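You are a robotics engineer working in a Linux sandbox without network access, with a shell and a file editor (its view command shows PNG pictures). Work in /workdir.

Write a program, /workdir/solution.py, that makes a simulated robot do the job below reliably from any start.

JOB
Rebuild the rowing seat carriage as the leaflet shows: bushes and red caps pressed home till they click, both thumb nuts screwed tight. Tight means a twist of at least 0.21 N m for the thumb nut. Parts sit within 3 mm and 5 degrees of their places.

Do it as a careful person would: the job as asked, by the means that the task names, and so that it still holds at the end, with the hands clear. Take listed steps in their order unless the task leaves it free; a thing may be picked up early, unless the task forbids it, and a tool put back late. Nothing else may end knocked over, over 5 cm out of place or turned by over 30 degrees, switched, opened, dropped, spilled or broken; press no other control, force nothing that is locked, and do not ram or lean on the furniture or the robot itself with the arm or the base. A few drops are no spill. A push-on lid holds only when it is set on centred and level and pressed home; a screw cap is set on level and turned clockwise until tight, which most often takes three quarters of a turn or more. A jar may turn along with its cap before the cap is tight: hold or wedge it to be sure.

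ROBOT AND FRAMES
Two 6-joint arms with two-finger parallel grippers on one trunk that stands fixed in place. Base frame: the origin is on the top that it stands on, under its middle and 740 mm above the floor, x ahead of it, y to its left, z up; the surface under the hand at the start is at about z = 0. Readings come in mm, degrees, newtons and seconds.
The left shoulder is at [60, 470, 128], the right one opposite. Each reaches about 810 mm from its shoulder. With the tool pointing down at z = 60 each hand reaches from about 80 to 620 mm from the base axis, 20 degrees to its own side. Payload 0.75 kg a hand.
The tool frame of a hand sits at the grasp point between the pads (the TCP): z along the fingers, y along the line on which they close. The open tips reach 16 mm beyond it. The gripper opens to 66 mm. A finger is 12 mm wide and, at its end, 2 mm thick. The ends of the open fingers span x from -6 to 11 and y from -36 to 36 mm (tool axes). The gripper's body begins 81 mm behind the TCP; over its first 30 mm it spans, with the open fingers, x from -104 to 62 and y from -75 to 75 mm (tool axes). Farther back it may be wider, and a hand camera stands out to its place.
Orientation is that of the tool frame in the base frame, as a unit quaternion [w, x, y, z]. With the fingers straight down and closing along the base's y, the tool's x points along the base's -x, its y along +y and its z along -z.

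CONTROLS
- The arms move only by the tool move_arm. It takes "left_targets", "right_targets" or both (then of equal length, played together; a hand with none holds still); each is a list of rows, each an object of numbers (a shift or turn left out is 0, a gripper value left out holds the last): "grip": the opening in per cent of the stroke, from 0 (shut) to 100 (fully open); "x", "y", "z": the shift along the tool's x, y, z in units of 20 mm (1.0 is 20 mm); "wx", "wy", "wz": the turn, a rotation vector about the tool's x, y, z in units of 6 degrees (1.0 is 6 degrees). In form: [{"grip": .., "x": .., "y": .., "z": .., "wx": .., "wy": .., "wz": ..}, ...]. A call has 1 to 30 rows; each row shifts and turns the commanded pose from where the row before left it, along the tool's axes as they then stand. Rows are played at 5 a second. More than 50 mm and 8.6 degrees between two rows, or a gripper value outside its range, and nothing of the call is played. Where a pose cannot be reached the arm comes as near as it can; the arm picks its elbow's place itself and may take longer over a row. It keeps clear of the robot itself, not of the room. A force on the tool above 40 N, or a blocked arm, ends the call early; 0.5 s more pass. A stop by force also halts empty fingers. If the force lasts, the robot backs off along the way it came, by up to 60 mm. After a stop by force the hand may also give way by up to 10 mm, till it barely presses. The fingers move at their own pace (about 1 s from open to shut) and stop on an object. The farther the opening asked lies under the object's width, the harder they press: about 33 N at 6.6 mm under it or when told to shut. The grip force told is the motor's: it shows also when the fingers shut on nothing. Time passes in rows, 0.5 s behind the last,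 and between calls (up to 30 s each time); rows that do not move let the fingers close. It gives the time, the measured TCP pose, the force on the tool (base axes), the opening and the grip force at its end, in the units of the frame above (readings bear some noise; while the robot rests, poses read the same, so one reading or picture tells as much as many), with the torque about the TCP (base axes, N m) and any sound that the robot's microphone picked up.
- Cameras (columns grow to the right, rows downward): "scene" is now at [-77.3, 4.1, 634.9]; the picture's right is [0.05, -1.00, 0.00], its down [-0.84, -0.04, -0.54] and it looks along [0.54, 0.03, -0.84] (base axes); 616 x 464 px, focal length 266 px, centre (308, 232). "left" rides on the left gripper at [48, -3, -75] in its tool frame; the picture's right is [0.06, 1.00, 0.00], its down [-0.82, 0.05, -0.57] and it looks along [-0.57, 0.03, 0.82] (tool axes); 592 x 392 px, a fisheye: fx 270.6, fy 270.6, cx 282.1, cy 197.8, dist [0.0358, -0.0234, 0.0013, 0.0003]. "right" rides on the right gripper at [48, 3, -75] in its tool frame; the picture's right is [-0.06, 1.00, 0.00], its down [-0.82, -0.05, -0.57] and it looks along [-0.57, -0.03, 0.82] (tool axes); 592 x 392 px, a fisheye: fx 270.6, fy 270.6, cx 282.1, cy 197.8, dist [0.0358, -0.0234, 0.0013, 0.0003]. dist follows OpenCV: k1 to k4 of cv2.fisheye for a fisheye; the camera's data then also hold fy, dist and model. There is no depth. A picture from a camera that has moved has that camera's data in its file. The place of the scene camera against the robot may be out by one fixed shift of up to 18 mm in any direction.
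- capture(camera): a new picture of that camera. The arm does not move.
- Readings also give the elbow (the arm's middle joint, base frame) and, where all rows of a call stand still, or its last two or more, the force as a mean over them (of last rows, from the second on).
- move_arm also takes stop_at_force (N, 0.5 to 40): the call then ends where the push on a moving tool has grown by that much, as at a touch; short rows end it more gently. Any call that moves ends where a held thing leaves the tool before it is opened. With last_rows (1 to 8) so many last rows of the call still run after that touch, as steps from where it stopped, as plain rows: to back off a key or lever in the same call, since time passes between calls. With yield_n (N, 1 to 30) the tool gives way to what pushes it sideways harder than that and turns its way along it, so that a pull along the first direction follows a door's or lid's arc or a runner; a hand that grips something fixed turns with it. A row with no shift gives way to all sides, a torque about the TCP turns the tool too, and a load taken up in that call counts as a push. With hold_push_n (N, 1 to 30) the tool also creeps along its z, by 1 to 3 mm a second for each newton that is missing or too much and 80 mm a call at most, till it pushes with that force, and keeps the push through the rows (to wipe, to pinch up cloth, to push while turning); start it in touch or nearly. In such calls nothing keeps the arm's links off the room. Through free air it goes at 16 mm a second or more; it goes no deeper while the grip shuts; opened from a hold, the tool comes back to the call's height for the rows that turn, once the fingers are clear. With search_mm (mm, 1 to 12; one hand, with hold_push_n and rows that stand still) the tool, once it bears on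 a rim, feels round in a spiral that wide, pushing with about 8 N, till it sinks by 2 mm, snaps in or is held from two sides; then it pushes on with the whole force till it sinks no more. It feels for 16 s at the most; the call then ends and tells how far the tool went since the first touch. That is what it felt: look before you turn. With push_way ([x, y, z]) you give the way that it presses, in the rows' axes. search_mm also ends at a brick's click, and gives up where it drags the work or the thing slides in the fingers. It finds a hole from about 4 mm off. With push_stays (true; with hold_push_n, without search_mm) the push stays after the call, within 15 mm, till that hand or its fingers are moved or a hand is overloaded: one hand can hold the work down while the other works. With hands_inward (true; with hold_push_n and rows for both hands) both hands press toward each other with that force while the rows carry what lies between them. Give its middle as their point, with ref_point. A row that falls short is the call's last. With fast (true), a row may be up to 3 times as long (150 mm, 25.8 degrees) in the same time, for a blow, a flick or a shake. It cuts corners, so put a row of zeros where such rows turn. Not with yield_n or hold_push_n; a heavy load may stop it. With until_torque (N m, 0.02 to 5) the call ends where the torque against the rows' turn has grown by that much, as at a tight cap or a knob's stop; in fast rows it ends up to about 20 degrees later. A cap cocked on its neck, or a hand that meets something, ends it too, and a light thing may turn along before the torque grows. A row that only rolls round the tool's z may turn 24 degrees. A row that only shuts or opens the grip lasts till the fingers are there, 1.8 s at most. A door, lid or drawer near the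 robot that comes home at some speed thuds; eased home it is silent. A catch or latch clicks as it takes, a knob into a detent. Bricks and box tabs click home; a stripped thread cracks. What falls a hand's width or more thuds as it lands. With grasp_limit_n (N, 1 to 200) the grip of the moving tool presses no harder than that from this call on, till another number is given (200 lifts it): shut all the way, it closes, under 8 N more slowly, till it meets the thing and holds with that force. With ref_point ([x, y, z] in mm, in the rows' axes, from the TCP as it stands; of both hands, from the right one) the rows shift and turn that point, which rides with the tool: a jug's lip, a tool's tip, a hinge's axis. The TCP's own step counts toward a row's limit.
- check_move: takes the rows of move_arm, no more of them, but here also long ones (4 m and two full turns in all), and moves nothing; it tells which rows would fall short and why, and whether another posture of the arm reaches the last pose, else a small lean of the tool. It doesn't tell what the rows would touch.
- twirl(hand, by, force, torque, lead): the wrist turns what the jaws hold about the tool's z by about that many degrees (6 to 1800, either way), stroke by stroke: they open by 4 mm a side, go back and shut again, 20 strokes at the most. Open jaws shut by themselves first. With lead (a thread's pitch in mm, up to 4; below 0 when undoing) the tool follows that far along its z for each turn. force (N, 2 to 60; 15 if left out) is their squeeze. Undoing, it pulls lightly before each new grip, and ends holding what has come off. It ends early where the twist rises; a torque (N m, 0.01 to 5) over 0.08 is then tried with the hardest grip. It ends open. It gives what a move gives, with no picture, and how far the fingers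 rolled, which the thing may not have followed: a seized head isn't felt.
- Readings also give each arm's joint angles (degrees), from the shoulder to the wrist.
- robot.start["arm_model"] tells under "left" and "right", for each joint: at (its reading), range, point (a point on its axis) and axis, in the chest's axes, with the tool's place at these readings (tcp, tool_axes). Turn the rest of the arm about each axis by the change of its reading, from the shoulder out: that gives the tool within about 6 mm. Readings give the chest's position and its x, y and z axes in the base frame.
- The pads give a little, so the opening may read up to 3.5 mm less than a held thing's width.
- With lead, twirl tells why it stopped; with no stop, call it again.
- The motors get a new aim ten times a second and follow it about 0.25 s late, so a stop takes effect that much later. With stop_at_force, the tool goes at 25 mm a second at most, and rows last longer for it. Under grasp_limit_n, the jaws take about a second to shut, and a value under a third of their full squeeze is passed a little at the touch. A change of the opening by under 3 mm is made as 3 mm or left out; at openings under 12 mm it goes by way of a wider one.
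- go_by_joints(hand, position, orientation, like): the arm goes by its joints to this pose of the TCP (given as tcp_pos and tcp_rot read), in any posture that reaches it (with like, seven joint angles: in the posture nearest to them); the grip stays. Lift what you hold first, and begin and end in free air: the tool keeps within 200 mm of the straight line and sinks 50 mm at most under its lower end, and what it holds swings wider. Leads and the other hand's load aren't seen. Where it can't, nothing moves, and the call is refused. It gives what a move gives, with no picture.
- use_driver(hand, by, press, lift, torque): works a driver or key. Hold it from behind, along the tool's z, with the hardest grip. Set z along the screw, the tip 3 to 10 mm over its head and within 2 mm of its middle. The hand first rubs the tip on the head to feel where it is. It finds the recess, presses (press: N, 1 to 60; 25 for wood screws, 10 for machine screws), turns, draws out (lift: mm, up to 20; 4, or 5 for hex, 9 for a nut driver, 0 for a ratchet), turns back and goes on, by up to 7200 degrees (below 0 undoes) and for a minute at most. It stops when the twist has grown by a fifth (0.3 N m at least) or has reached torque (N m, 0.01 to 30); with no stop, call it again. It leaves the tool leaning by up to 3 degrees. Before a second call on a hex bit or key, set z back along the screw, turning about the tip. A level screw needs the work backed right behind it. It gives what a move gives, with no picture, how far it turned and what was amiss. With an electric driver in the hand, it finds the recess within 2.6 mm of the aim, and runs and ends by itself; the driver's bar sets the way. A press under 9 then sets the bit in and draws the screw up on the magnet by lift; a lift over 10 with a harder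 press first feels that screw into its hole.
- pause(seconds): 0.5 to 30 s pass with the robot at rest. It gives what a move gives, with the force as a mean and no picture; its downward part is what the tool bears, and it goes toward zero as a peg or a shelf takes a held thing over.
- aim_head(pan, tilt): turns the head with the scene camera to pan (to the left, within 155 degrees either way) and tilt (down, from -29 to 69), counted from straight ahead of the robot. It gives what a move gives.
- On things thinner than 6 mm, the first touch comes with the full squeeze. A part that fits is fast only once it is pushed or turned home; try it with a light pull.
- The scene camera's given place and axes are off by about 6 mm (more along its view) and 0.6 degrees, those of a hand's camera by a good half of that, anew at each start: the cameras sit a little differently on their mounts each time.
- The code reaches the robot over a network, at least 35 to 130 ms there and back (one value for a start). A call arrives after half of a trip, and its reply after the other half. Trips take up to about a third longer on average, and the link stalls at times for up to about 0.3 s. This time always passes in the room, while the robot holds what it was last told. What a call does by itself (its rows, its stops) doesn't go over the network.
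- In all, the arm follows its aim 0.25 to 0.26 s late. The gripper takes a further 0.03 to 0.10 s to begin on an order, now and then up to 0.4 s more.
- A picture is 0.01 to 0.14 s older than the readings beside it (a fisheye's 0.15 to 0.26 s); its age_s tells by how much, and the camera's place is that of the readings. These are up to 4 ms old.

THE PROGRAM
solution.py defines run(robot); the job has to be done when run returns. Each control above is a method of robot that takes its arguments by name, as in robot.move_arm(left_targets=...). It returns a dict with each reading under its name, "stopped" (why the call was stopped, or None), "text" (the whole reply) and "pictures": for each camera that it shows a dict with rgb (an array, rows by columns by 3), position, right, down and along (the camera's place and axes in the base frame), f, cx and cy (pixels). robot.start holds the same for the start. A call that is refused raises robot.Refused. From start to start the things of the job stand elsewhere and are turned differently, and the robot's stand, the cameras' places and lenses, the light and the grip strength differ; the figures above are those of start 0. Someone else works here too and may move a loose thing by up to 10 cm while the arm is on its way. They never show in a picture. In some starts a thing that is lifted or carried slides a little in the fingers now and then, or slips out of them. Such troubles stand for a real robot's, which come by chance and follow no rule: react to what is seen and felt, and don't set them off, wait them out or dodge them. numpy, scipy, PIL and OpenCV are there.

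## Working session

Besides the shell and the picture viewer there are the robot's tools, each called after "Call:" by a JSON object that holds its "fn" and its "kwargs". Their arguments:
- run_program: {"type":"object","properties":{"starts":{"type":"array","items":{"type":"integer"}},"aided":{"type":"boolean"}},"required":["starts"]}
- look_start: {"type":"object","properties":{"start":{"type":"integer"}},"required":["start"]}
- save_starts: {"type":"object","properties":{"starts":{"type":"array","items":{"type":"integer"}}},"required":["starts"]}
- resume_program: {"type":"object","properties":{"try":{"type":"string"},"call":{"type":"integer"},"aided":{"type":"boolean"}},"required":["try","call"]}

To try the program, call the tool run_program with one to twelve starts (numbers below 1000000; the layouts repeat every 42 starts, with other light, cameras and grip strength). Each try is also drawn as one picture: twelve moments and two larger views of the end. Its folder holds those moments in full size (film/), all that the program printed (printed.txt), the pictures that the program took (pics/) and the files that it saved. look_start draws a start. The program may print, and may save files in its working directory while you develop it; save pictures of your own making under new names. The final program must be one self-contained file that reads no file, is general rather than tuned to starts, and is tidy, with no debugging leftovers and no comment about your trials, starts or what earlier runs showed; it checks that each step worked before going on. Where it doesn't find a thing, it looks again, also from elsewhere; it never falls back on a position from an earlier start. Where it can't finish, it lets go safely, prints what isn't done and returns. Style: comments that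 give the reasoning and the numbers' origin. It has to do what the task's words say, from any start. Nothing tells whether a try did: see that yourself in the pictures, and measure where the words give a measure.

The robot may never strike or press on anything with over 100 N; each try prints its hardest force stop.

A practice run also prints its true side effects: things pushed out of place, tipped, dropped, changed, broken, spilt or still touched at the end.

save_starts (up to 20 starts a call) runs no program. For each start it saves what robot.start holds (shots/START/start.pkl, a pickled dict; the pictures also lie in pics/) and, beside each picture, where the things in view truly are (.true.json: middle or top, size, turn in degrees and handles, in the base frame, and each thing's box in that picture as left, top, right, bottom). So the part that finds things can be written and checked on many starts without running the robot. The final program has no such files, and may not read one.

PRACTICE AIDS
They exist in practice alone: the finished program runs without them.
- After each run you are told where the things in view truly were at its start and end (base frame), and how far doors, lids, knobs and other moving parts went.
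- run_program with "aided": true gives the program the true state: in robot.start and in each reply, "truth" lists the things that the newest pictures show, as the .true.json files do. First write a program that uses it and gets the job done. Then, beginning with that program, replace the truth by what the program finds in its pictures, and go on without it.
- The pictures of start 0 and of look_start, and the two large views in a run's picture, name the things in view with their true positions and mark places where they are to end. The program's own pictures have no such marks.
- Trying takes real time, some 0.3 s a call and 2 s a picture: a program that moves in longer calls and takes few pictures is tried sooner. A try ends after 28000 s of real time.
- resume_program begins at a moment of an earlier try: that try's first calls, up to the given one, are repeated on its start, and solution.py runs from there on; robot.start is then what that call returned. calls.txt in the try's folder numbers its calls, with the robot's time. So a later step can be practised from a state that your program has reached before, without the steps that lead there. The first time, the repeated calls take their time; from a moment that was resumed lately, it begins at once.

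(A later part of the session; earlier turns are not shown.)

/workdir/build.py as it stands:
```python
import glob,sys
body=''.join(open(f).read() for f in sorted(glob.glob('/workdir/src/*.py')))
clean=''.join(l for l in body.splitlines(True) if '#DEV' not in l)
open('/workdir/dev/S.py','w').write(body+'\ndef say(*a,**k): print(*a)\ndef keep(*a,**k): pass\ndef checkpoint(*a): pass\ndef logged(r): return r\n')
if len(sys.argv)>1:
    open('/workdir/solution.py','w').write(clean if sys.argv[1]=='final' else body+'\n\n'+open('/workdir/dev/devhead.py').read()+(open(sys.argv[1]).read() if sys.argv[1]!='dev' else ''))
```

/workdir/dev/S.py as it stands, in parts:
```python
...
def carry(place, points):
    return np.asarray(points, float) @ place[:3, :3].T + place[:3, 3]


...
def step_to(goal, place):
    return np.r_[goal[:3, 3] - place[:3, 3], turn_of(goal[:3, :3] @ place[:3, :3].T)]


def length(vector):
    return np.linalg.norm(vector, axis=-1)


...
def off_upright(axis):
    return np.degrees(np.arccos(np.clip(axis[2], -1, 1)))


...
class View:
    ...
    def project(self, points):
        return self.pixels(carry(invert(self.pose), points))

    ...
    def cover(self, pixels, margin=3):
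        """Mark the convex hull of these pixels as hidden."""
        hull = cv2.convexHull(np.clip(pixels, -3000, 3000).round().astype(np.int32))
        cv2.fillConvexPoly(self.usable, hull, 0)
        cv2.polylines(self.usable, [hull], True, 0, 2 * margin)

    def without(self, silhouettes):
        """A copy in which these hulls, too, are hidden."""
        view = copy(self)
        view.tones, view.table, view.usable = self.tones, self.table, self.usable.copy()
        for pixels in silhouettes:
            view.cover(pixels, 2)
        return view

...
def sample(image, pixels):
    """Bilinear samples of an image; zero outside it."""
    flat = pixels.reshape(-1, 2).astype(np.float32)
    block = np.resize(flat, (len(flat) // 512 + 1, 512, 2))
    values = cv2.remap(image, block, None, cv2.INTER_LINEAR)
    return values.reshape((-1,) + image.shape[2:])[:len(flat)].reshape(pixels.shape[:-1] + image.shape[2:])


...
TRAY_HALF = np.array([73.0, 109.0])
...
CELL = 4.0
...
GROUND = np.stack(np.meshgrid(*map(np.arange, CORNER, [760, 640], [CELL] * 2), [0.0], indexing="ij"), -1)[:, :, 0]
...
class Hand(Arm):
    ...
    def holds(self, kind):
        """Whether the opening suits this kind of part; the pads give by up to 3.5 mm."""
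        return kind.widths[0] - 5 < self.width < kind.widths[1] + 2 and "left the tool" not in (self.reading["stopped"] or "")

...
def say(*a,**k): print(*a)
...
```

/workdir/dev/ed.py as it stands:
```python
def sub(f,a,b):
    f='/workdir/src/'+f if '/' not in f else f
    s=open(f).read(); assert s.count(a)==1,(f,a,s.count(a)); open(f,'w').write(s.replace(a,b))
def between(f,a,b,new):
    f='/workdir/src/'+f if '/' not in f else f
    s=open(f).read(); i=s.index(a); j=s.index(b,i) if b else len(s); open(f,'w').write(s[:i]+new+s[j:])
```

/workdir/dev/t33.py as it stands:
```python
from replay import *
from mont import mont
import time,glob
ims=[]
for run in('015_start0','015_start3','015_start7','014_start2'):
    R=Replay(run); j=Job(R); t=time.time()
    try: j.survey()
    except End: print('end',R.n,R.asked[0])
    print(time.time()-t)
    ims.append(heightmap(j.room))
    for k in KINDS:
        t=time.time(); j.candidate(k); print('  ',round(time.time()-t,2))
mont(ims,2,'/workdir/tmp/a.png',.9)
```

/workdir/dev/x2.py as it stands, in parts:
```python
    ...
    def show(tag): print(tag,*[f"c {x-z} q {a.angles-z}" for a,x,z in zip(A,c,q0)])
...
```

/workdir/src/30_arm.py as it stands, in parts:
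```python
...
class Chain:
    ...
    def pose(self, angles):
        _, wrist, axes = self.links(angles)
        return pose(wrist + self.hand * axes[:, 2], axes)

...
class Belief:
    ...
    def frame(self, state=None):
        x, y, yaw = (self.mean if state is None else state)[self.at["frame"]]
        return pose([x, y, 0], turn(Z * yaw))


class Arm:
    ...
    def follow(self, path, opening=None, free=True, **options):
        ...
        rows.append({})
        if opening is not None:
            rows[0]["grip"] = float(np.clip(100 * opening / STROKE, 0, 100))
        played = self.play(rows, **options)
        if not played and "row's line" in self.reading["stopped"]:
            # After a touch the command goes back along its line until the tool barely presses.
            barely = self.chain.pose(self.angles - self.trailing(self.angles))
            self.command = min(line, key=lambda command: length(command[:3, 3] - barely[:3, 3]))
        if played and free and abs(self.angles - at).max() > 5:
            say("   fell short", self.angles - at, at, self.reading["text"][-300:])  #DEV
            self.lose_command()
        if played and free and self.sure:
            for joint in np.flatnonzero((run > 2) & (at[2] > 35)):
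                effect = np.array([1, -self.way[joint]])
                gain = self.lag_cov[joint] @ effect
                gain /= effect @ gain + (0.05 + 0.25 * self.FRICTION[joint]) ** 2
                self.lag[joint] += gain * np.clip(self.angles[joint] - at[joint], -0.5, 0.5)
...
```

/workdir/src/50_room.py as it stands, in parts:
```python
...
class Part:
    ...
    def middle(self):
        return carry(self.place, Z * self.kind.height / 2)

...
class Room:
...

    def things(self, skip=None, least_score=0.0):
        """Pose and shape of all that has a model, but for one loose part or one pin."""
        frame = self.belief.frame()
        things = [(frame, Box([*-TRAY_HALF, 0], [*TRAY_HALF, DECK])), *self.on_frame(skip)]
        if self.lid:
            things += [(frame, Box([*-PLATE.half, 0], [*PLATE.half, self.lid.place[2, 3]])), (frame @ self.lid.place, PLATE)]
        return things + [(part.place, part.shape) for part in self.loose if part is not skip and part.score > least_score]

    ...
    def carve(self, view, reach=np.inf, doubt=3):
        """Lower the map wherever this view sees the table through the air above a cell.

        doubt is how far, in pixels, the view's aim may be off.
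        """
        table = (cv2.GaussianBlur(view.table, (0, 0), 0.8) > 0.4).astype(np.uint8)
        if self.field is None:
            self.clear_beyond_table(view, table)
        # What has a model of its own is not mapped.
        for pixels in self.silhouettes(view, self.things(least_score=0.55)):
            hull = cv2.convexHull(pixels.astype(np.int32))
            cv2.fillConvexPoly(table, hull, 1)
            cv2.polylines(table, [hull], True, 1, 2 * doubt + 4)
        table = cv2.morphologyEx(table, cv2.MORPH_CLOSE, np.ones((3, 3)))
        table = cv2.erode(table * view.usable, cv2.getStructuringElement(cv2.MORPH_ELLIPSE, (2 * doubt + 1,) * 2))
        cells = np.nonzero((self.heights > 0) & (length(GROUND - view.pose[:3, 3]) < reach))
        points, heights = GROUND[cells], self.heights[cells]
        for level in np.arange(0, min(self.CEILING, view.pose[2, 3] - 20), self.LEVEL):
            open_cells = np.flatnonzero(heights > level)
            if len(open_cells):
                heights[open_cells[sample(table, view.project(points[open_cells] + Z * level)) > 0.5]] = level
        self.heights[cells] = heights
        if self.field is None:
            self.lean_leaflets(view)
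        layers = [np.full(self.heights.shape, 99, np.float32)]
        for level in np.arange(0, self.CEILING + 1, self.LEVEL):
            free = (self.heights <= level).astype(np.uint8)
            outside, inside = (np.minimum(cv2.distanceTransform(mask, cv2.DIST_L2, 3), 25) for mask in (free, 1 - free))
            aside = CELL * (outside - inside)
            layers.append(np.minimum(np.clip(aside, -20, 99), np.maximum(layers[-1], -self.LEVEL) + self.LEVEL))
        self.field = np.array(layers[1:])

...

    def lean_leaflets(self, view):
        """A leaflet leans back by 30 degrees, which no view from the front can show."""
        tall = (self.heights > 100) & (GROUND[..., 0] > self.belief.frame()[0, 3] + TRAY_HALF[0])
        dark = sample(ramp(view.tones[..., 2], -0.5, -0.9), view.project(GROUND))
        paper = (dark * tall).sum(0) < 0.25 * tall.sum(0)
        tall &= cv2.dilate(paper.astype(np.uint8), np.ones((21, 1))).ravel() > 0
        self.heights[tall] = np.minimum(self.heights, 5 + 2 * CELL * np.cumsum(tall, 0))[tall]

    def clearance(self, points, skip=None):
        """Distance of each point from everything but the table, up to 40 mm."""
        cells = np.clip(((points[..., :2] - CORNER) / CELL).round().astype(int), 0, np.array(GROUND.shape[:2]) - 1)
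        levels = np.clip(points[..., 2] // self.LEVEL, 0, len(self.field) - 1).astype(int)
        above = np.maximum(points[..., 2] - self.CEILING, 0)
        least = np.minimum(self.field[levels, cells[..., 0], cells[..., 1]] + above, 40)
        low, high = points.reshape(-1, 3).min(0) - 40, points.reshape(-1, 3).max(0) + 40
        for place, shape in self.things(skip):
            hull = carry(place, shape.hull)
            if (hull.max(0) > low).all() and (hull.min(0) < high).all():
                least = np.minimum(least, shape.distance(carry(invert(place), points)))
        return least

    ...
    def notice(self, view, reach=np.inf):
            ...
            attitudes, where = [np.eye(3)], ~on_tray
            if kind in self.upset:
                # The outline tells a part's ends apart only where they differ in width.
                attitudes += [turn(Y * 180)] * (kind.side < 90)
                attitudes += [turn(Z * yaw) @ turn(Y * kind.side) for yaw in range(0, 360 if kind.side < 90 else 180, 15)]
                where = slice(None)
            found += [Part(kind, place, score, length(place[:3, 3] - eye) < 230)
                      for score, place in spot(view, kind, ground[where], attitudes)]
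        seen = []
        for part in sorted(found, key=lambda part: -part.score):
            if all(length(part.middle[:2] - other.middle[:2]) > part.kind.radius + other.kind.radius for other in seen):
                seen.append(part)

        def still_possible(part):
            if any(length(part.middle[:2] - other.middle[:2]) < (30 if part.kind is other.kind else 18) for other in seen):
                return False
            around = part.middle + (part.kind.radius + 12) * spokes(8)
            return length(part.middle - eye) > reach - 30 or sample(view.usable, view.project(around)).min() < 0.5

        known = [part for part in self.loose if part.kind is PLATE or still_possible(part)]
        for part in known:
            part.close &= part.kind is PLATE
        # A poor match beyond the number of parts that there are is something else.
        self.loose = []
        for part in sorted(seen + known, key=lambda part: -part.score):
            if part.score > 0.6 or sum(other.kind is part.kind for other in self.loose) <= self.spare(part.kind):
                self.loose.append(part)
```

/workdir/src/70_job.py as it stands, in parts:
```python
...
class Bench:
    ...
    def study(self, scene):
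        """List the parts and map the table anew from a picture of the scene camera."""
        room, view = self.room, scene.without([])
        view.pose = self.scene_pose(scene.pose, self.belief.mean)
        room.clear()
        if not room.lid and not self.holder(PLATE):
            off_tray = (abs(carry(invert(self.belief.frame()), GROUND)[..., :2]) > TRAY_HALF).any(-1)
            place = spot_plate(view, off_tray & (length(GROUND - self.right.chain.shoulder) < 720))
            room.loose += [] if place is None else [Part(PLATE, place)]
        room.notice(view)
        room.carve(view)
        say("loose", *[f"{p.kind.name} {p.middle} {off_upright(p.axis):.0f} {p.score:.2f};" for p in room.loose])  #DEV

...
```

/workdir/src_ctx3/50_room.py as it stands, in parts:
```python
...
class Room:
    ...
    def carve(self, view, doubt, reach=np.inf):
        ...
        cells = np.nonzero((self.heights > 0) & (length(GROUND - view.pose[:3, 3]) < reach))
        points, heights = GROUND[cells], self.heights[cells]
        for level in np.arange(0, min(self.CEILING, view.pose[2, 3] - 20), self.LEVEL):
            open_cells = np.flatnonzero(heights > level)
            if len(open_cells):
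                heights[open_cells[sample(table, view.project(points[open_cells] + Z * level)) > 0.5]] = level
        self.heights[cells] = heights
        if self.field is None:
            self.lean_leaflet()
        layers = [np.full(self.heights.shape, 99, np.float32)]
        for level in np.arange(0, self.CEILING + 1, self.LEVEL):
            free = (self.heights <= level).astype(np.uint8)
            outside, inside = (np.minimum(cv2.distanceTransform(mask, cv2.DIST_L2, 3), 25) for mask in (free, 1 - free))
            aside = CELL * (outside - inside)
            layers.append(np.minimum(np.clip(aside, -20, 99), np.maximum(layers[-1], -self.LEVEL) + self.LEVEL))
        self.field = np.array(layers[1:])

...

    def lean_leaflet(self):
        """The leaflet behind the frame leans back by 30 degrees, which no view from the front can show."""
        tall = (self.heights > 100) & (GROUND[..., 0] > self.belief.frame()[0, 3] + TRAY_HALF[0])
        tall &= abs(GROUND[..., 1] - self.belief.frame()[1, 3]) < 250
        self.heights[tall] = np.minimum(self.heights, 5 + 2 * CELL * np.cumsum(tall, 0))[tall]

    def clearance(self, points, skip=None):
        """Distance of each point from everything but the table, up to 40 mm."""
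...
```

View /workdir/tmp/a.png

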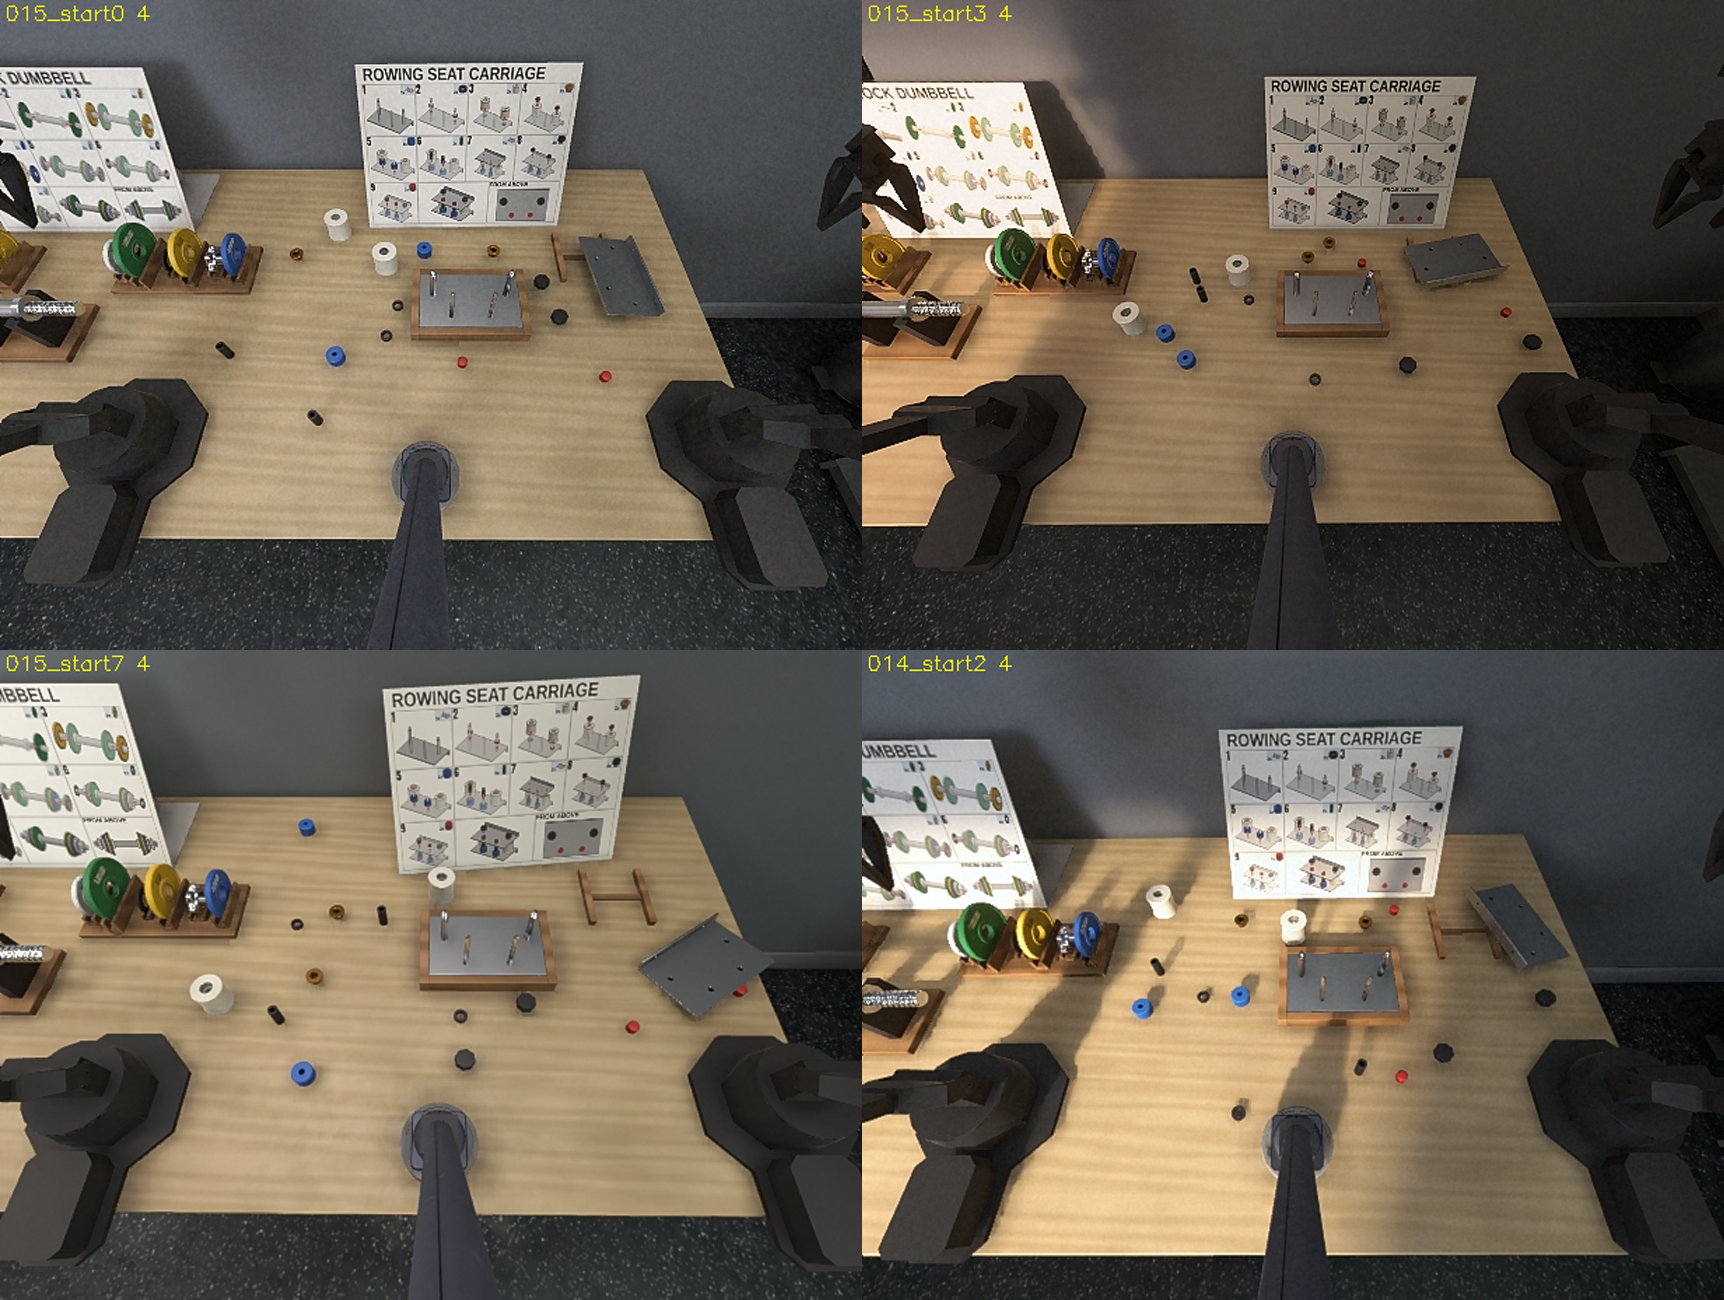

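```bash
cd /workdir/dev; python3 - <<'E'
from ed import *
between('50_room.py','    def lean_leaflets','    def clearance','''    def lean_leaflet(self):
        """The leaflet behind the frame leans back by 30 degrees, which no view from the front can show."""
        offset = GROUND - self.belief.frame()[:3, 3]
        tall = (self.heights > 100) & (offset[..., 0] > TRAY_HALF[0]) & (abs(offset[..., 1]) < 300)
        self.heights[tall] = np.minimum(self.heights, 5 + 2 * CELL * np.cumsum(tall, 0))[tall]

''')
sub('50_room.py','self.lean_leaflets(view)','self.lean_leaflet()')
sub('50_room.py','def things(self, skip=None, least_score=0.0):\n        """Pose and shape of all that has a model, but for one loose part or one pin."""','def things(self, skip=None):\n        """Pose and shape of all that has a model, but for one loose part or one pin. Doubtful parts are left to the map."""')
sub('50_room.py','part.score > least_score]','part.score > 0.55]')
sub('50_room.py','self.things(least_score=0.55)','self.things()')
between('50_room.py','        seen = []\n','        def still_possible','''        # Of two matches in one place, or on one spot of the picture, the better one holds.
        seen, rest = [], view.without([])
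        for part in sorted(found, key=lambda part: -part.score):
            apart = all(length(part.middle[:2] - other.middle[:2]) > part.kind.radius + other.kind.radius for other in seen)
            if apart and sample(rest.usable - view.usable, view.project([part.middle]))[0] > -0.5:
                seen.append(part)
                rest.cover(view.project(carry(part.place, part.kind.hull)), 1)

''')
between('50_room.py','        # A poor match beyond',None,'''        self.loose = seen + known
''')
sub('30_arm.py','''if played and free and abs(self.angles - at).max() > 5:''','''if played and free and length(step_to(self.chain.pose(at), self.chain.pose(self.angles)) * [1, 1, 1, 4, 4, 4]) > 25:''')
E
python3 ../build.py; python3 t33.py 2>&1 | grep  "^loose\|Error\|line" | cut -c1-1500
```

```text
loose spacer sleeve [212.  370.5  20. ] 0 1.00; push cap [ 165.75 -307.25    8.  ] 0 0.99; spacer sleeve [ 90.25 190.25  20.  ] 0 0.98; spacer ring [250.5   84.75   4.  ] 0 0.98; spacer ring [317.5  65.5   4. ] 0 0.98; thumb nut [ 282.5 -242.5   12.5] 0 0.98; push cap [194.5 -56.    8. ] 0 0.97; bronze bush [443.25 285.75   8.  ] 0 0.97; thumb nut [ 363.25 -220.75   12.5 ] 0 0.96; bronze bush [ 452.  -133.5    8. ] 0 0.95; guide roller [204.75 173.5   11.  ] 0 0.93; seat roller [419.25  95.25  24.85] 0 0.90; seat roller [513.5  204.75  24.85] 0 0.89; guide roller [455.25  14.5   11.  ] 0 0.89; guide roller [478.5 430.5  11. ] 0 0.59; spacer ring [ 307.25 -445.5     4.  ] 0 0.56; spacer sleeve [427.  374.5  20. ] 0 0.53; seat roller [548.75 118.25  24.85] 0 0.45; spacer ring [ 435.25 -319.25    4.  ] 0 0.44; seat roller [632.   551.    24.85] 0 0.41; thumb nut [452.75 464.    12.5 ] 0 0.41; thumb nut [ 455.25 -417.5    12.5 ] 0 0.41; seat roller [ 320.   -364.75   24.85] 0 0.41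; bronze bush [372. 372.   8.] 0 0.38; thumb nut [ 659.   -540.75   12.5 ] 0 0.38; bronze bush [452. 372.   8.] 0 0.37; side plate [ 388. -388.   20.] 0 1.00;
loose spacer sleeve [211.25 362.5   20.  ] 0 1.00; push cap [ 167.25 -315.25    8.  ] 0 0.99; spacer sleeve [ 89.75 182.5   20.  ] 0 0.99; thumb nut [ 283.25 -249.75   12.5 ] 0 0.98; spacer ring [250.5  77.5   4. ] 0 0.98; spacer ring [317.5  58.5   4. ] 0 0.98; push cap [195.25 -62.5    8.  ] 0 0.97; bronze bush [442.5 278.5   8. ] 0 0.97; thumb nut [ 364.  -228.    12.5] 0 0.96; bronze bush [ 452.75 -140.      8.  ] 0 0.95; guide roller [204.75 165.75  11.  ] 0 0.93; seat roller [419.25  88.75  24.85] 0 0.90; seat roller [512.75 197.5   24.85] 0 0.90; guide roller [455.25   8.    11.  ] 0 0.89; guide roller [476.75 422.25  11.  ] 0 0.59; spacer ring [ 308.75 -452.75    4.  ] 0 0.56; spacer sleeve [427.   367.25  20.  ] 0 0.53; seat roller [548.75 112.    24.85] 0 0.45; seat roller [629.   543.    24.85] 0 0.41; spacer ring [ 738.25 -364.75    4.  ] 0 0.41; thumb nut [450.5  455.25  12.5 ] 0 0.41; thumb nut [ 457.5  -424.75   12.5 ] 0 0.41; seat roller [ 321.5  -372.     24.85] 0 0.40; bronze bush [371.25 364.75   8.  ] 0 0.39; thumb nut [ 662.25 -548.75   12.5 ] 0 0.38; bronze bush [205.75 636.     8.  ] 0 0.37; bronze bush [451.   364.75   8.  ] 0 0.37; side plate [ 388. -396.   20.] 0 1.00;
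loose thumb nut [ 231.25 -466.5    12.5 ] 0 0.99; thumb nut [ 180.75 -214.5    12.5 ] 0 0.99; push cap [ 306.5  -444.75    8.  ] 0 0.99; spacer ring [339.25  94.5    4.  ] 0 0.99; spacer sleeve [341.5 190.5  20. ] 0 0.99; push cap [ 436.75 -156.75    8.  ] 0 0.98; spacer ring [158.5 -41.5   4. ] 0 0.97; bronze bush [451.25 -33.5    8.  ] 0 0.97; spacer sleeve [389.5  212.75  20.  ] 0 0.97; bronze bush [494.5 -84.    8. ] 0 0.96; guide roller [254.25 256.    11.  ] 0 0.91; seat roller [400.75 119.25  24.85] 0 0.91; guide roller [196.   204.75  11.  ] 0 0.91; seat roller [278.5  325.75  24.85] 0 0.83; guide roller [482.25 428.    11.  ] 0 0.62; spacer ring [743.25 524.     4.  ] 0 0.58; spacer sleeve [435.25 372.75  20.  ] 0 0.56; seat roller [568.    37.5   24.85] 0 0.49; seat roller [634.5  539.25  24.85] 0 0.44; seat roller [ 410.5  -300.     24.85] 0 0.44; bronze bush [412.75 371.25   8.  ] 0 0.39; thumb nut [146.25 431.    12.5 ] 0 0.39; thumb nut [ 428.75 -440.     12.5 ] 0 0.38; bronze bush [374.25 370.5    8.  ] 0 0.37; bronze bush [471.25 494.5    8.  ] 0 0.35; side plate [ 448. -360.   20.] 0 1.00;
loose thumb nut [ 232.75 -467.25   12.5 ] 0 0.99; spacer ring [340.75  94.25   4.  ] 0 0.99; thumb nut [ 182.5 -216.    12.5] 0 0.99; push cap [ 308.  -445.5    8. ] 0 0.99; spacer sleeve [342.5  189.75  20.  ] 0 0.98; push cap [ 438.5 -157.5    8. ] 0 0.98; bronze bush [453.5 -34.5   8. ] 0 0.97; spacer ring [160.  -42.5   4. ] 0 0.97; spacer sleeve [391.25 212.    20.  ] 0 0.97; bronze bush [496.   -84.75   8.  ] 0 0.96; guide roller [255.25 255.25  11.  ] 0 0.92; seat roller [402.5  118.5   24.85] 0 0.91; guide roller [197.5 204.   11. ] 0 0.91; seat roller [280.   325.5   24.85] 0 0.83; guide roller [483.25 427.25  11.  ] 0 0.62; spacer ring [744.75 523.25   4.  ]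 0 0.58; spacer sleeve [436.75 372.    20.  ] 0 0.56; seat roller [569.5   36.75  24.85] 0 0.49; seat roller [636.   538.5   24.85] 0 0.44; seat roller [ 412.   -301.5    24.85] 0 0.44; seat roller [ 571.   -344.     24.85] 0 0.42; bronze bush [413.75 370.5    8.  ] 0 0.39; thumb nut [147.25 429.75  12.5 ] 0 0.39; thumb nut [ 430.5  -440.75   12.5 ] 0 0.38; bronze bush [375.25 369.5    8.  ] 0 0.37; bronze bush [474.25 494.25   8.  ] 0 0.35; side plate [ 452. -360.   20.] 0 1.00;
loose bronze bush [274.5  192.75   8.  ] 0 0.97; bronze bush [408.75 170.5    8.  ] 0 0.95; spacer sleeve [201.5  240.75  20.  ] 0 0.95; spacer sleeve [395.25  86.5   20.  ] 0 0.95; spacer ring [386.5 241.5   4. ] 0 0.94; push cap [ 188.   -315.25    8.  ] 0 0.94; thumb nut [ 222.5  -148.75   12.5 ] 0 0.93; thumb nut [129.5 -49.5  12.5] 0 0.92; spacer ring [207.25 -46.5    4.  ] 0 0.90; guide roller [111.25 188.    11.  ] 0 0.80; guide roller [630.25 256.75  11.  ] 0 0.75; seat roller [234.5  346.5   24.85] 0 0.75; push cap [ 252.   -506.25    8.  ] 0 0.71; guide roller [486.25 405.5   11.  ] 0 0.61; spacer sleeve [437.75 353.5   20.  ] 0 0.52; spacer ring [ 388.75 -502.5     4.  ] 0 0.48; seat roller [637.5  527.    24.85] 0 0.45; seat roller [ 570.25 -331.25   24.85] 0 0.43; seat roller [462.5  -18.5   24.85] 0 0.42; seat roller [532.    44.    24.85] 0 0.40; spacer ring [456.75 440.     4.  ] 0 0.39; spacer sleeve [154.5  405.75  20.  ] 0 0.39; seat roller [ 235.25 -428.     24.85] 0 0.39; seat roller [568.   528.    24.85] 0 0.37; thumb nut [ 152.75 -438.25   12.5 ] 0 0.36; thumb nut [ 288.75 -364.     12.5 ] 0 0.36; side plate [ 296. -452.   20.] 0 1.00;
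loose bronze bush [268.75 201.5    8.  ] 0 0.97; spacer sleeve [195.25 248.75  20.  ] 0 0.95; spacer sleeve [388.75  95.25  20.  ] 0 0.95; spacer ring [380.75 250.25   4.  ] 0 0.95; push cap [ 183.25 -306.5     8.  ] 0 0.94; bronze bush [402.5  179.25   8.  ] 0 0.94; thumb nut [ 217.75 -140.75   12.5 ] 0 0.93; thumb nut [124.  -41.5  12.5] 0 0.91; spacer ring [201.5 -38.5   4. ] 0 0.90; guide roller [105.5 196.   11. ] 0 0.81; guide roller [623.25 266.5   11.  ] 0 0.75; seat roller [228.   355.25  24.85] 0 0.74; push cap [ 247.25 -496.75    8.  ] 0 0.70; guide roller [480.  414.5  11. ] 0 0.61; spacer sleeve [431.25 362.25  20.  ] 0 0.52; spacer ring [ 383.25 -492.      4.  ] 0 0.47; seat roller [630.25 536.75  24.85] 0 0.45; spacer sleeve [452.   447.25  20.  ] 0 0.44; seat roller [ 564.   -321.     24.85] 0 0.43; seat roller [457.5   -9.5   24.85] 0 0.41; spacer ring [ 292.75 -357.5     4.  ] 0 0.41; seat roller [524.75  52.    24.85] 0 0.40; seat roller [ 231.25 -419.25   24.85] 0 0.39; thumb nut [ 148.   -428.75   12.5 ] 0 0.36; seat roller [559.   536.75  24.85] 0 0.35; side plate [ 292. -444.   20.] 0 1.00;
loose push cap [  87.25 -173.5     8.  ] 0 0.99; thumb nut [ 123.25 -243.25   12.5 ] 0 0.97; thumb nut [ 222.25 -441.5    12.5 ] 0 0.97; spacer ring [33.5  84.75  4.  ] 0 0.96; push cap [ 430.25 -205.5     8.  ] 0 0.96; bronze bush [400.75 103.25   8.  ] 0 0.95; guide roller [230.5   95.25  11.  ] 0 0.93; bronze bush [ 394.5  -143.25    8.  ] 0 0.93; spacer ring [233.75 162.5    4.  ] 0 0.92; guide roller [206.5 265.5  11. ] 0 0.89; spacer sleeve [286.5  248.75  20.  ] 0 0.88; seat roller [376.     0.    24.85] 0 0.87; spacer sleeve [  99.25 -105.75   20.  ] 0 0.83; seat roller [437.5  267.25  24.85] 0 0.79; spacer sleeve [355.25 357.75  20.  ] 0 0.52; spacer ring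 [ 473.5 -400.     4. ] 0 0.49; spacer ring [388.75 358.5    4.  ] 0 0.47; guide roller [400.75 412.    11.  ] 0 0.46; spacer sleeve [ 451.25 -404.75   20.  ] 0 0.46; seat roller [483.25 105.5   24.85] 0 0.43; bronze bush [140.  625.5   8. ] 0 0.41; seat roller [ 489.75 -269.75   24.85] 0 0.38; bronze bush [306.5 358.5   8. ] 0 0.37; thumb nut [ 128.75 -432.     12.5 ] 0 0.36; seat roller [557.5  508.    24.85] 0 0.36; thumb nut [ 596.75 -548.75   12.5 ] 0 0.35; side plate [ 392. -444.   20.] 0 1.00;
loose push cap [ 102.5 -166.5    8. ] 0 0.99; thumb nut [ 237.75 -435.25   12.5 ] 0 0.97; thumb nut [ 139.25 -236.     12.5 ] 0 0.97; spacer ring [48.75 92.    4.  ] 0 0.96; push cap [ 448.   -199.25    8.  ] 0 0.96; bronze bush [419.25 112.     8.  ] 0 0.96; guide roller [247.25 103.25  11.  ] 0 0.94; bronze bush [ 412. -136.    8.] 0 0.93; spacer ring [251.25 170.5    4.  ] 0 0.93; guide roller [223.25 274.5   11.  ] 0 0.91; spacer sleeve [304.75 258.5   20.  ] 0 0.89; seat roller [393.5    8.    24.85] 0 0.87; spacer sleeve [115.25 -99.25  20.  ] 0 0.83; seat roller [456.75 277.5   24.85] 0 0.78; spacer sleeve [373.5 368.   20. ] 0 0.52; spacer ring [ 492.  -393.5    4. ] 0 0.49; guide roller [420. 424.  11.] 0 0.46; spacer sleeve [ 468.75 -398.5    20.  ] 0 0.46; spacer ring [490.5 526.5   4. ] 0 0.45; seat roller [502.25 113.5   24.85] 0 0.43; bronze bush [156.75 637.5    8.  ] 0 0.41; seat roller [ 509.5  -264.     24.85] 0 0.37; thumb nut [ 144.75 -424.75   12.5 ] 0 0.36; seat roller [580.   521.5   24.85] 0 0.36; bronze bush [324.   368.75   8.  ] 0 0.35; side plate [ 408. -436.   20.] 0 1.00;
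```

View /workdir/tmp/a.png

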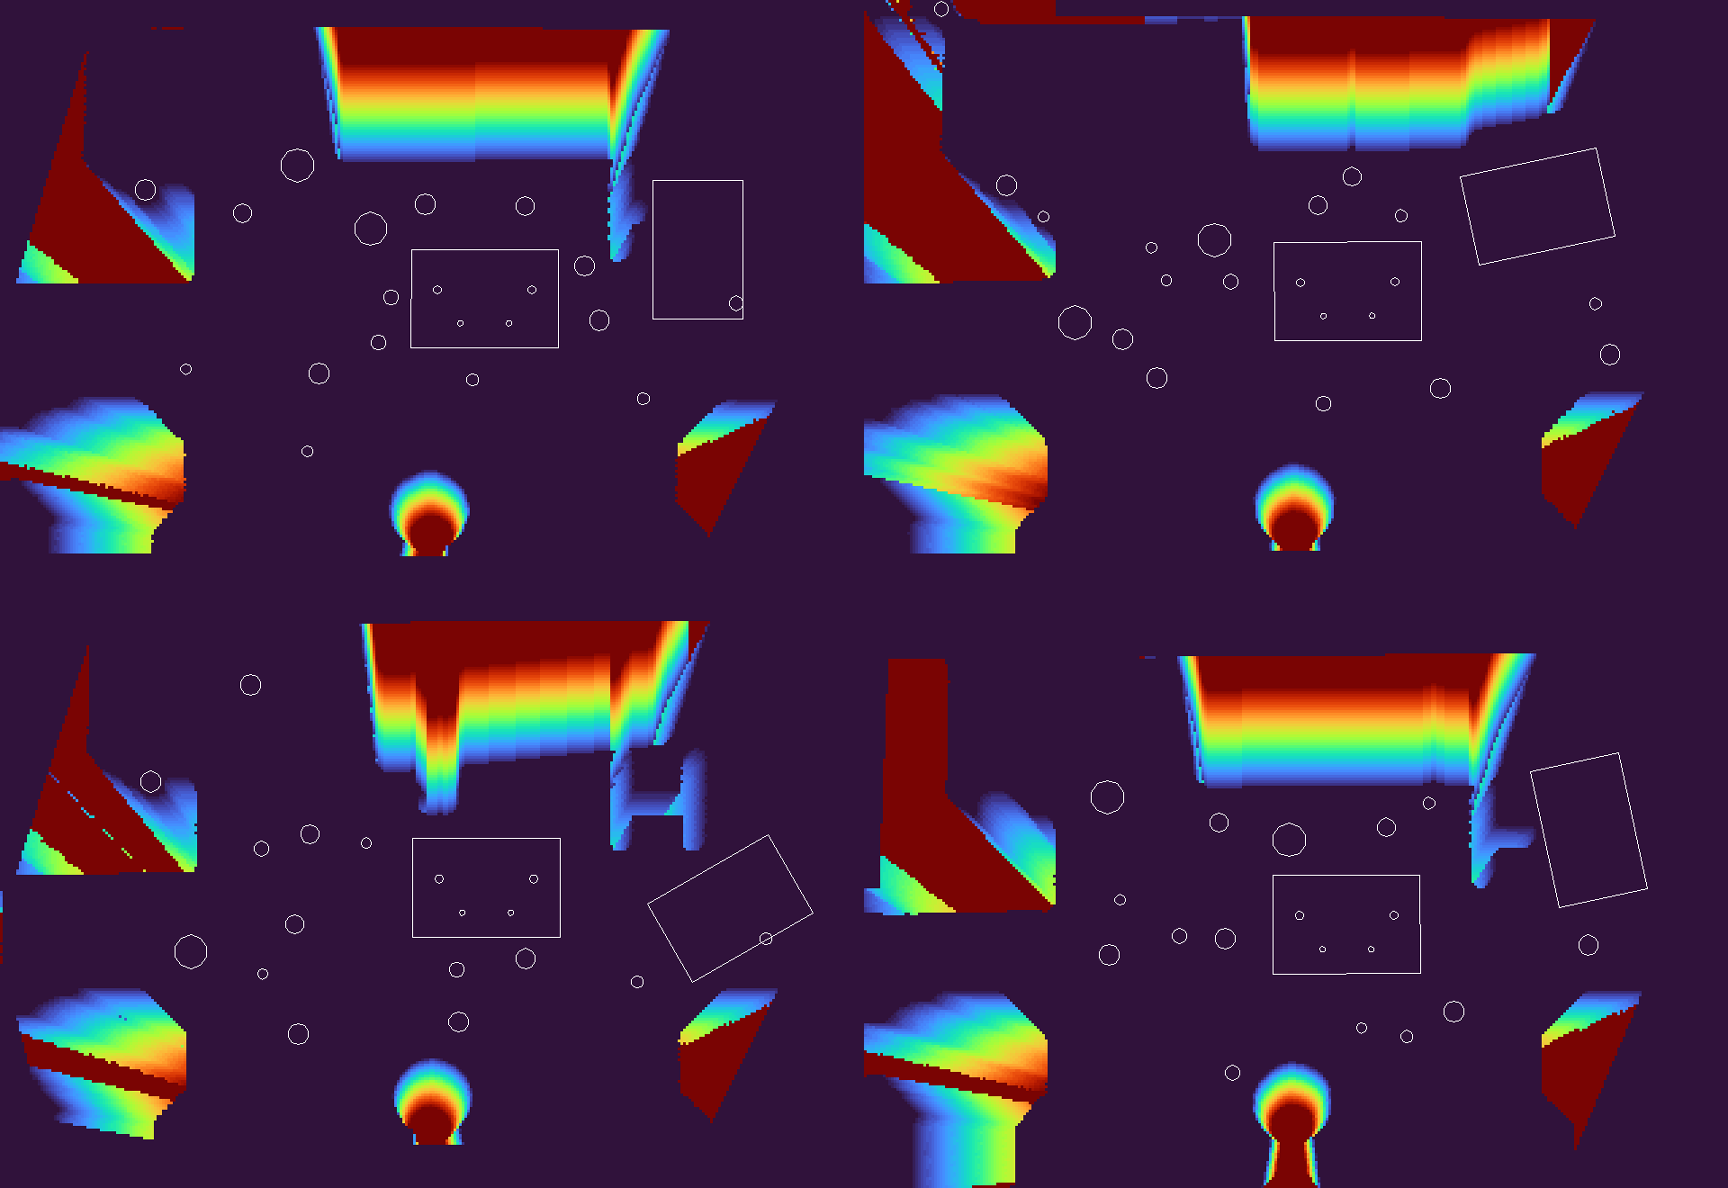

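```bash
cd /workdir/dev; python3 - <<'E'
from ed import *
sub('50_room.py','part.score > 0.55]','part.score > 0.68]')
sub('70_job.py','''        say("loose", *[f"{p.kind.name} {p.middle} {off_upright(p.axis):.0f} {p.score:.2f};" for p in room.loose])''','''        say("loose", *[f"{p.kind.name} {p.middle[:2].round()} {off_upright(p.axis):.0f} {p.score:.2f};" for p in room.loose if p.score > .5])''')
E
cd ..; python3 build.py dev
```

```text
(no output)
```

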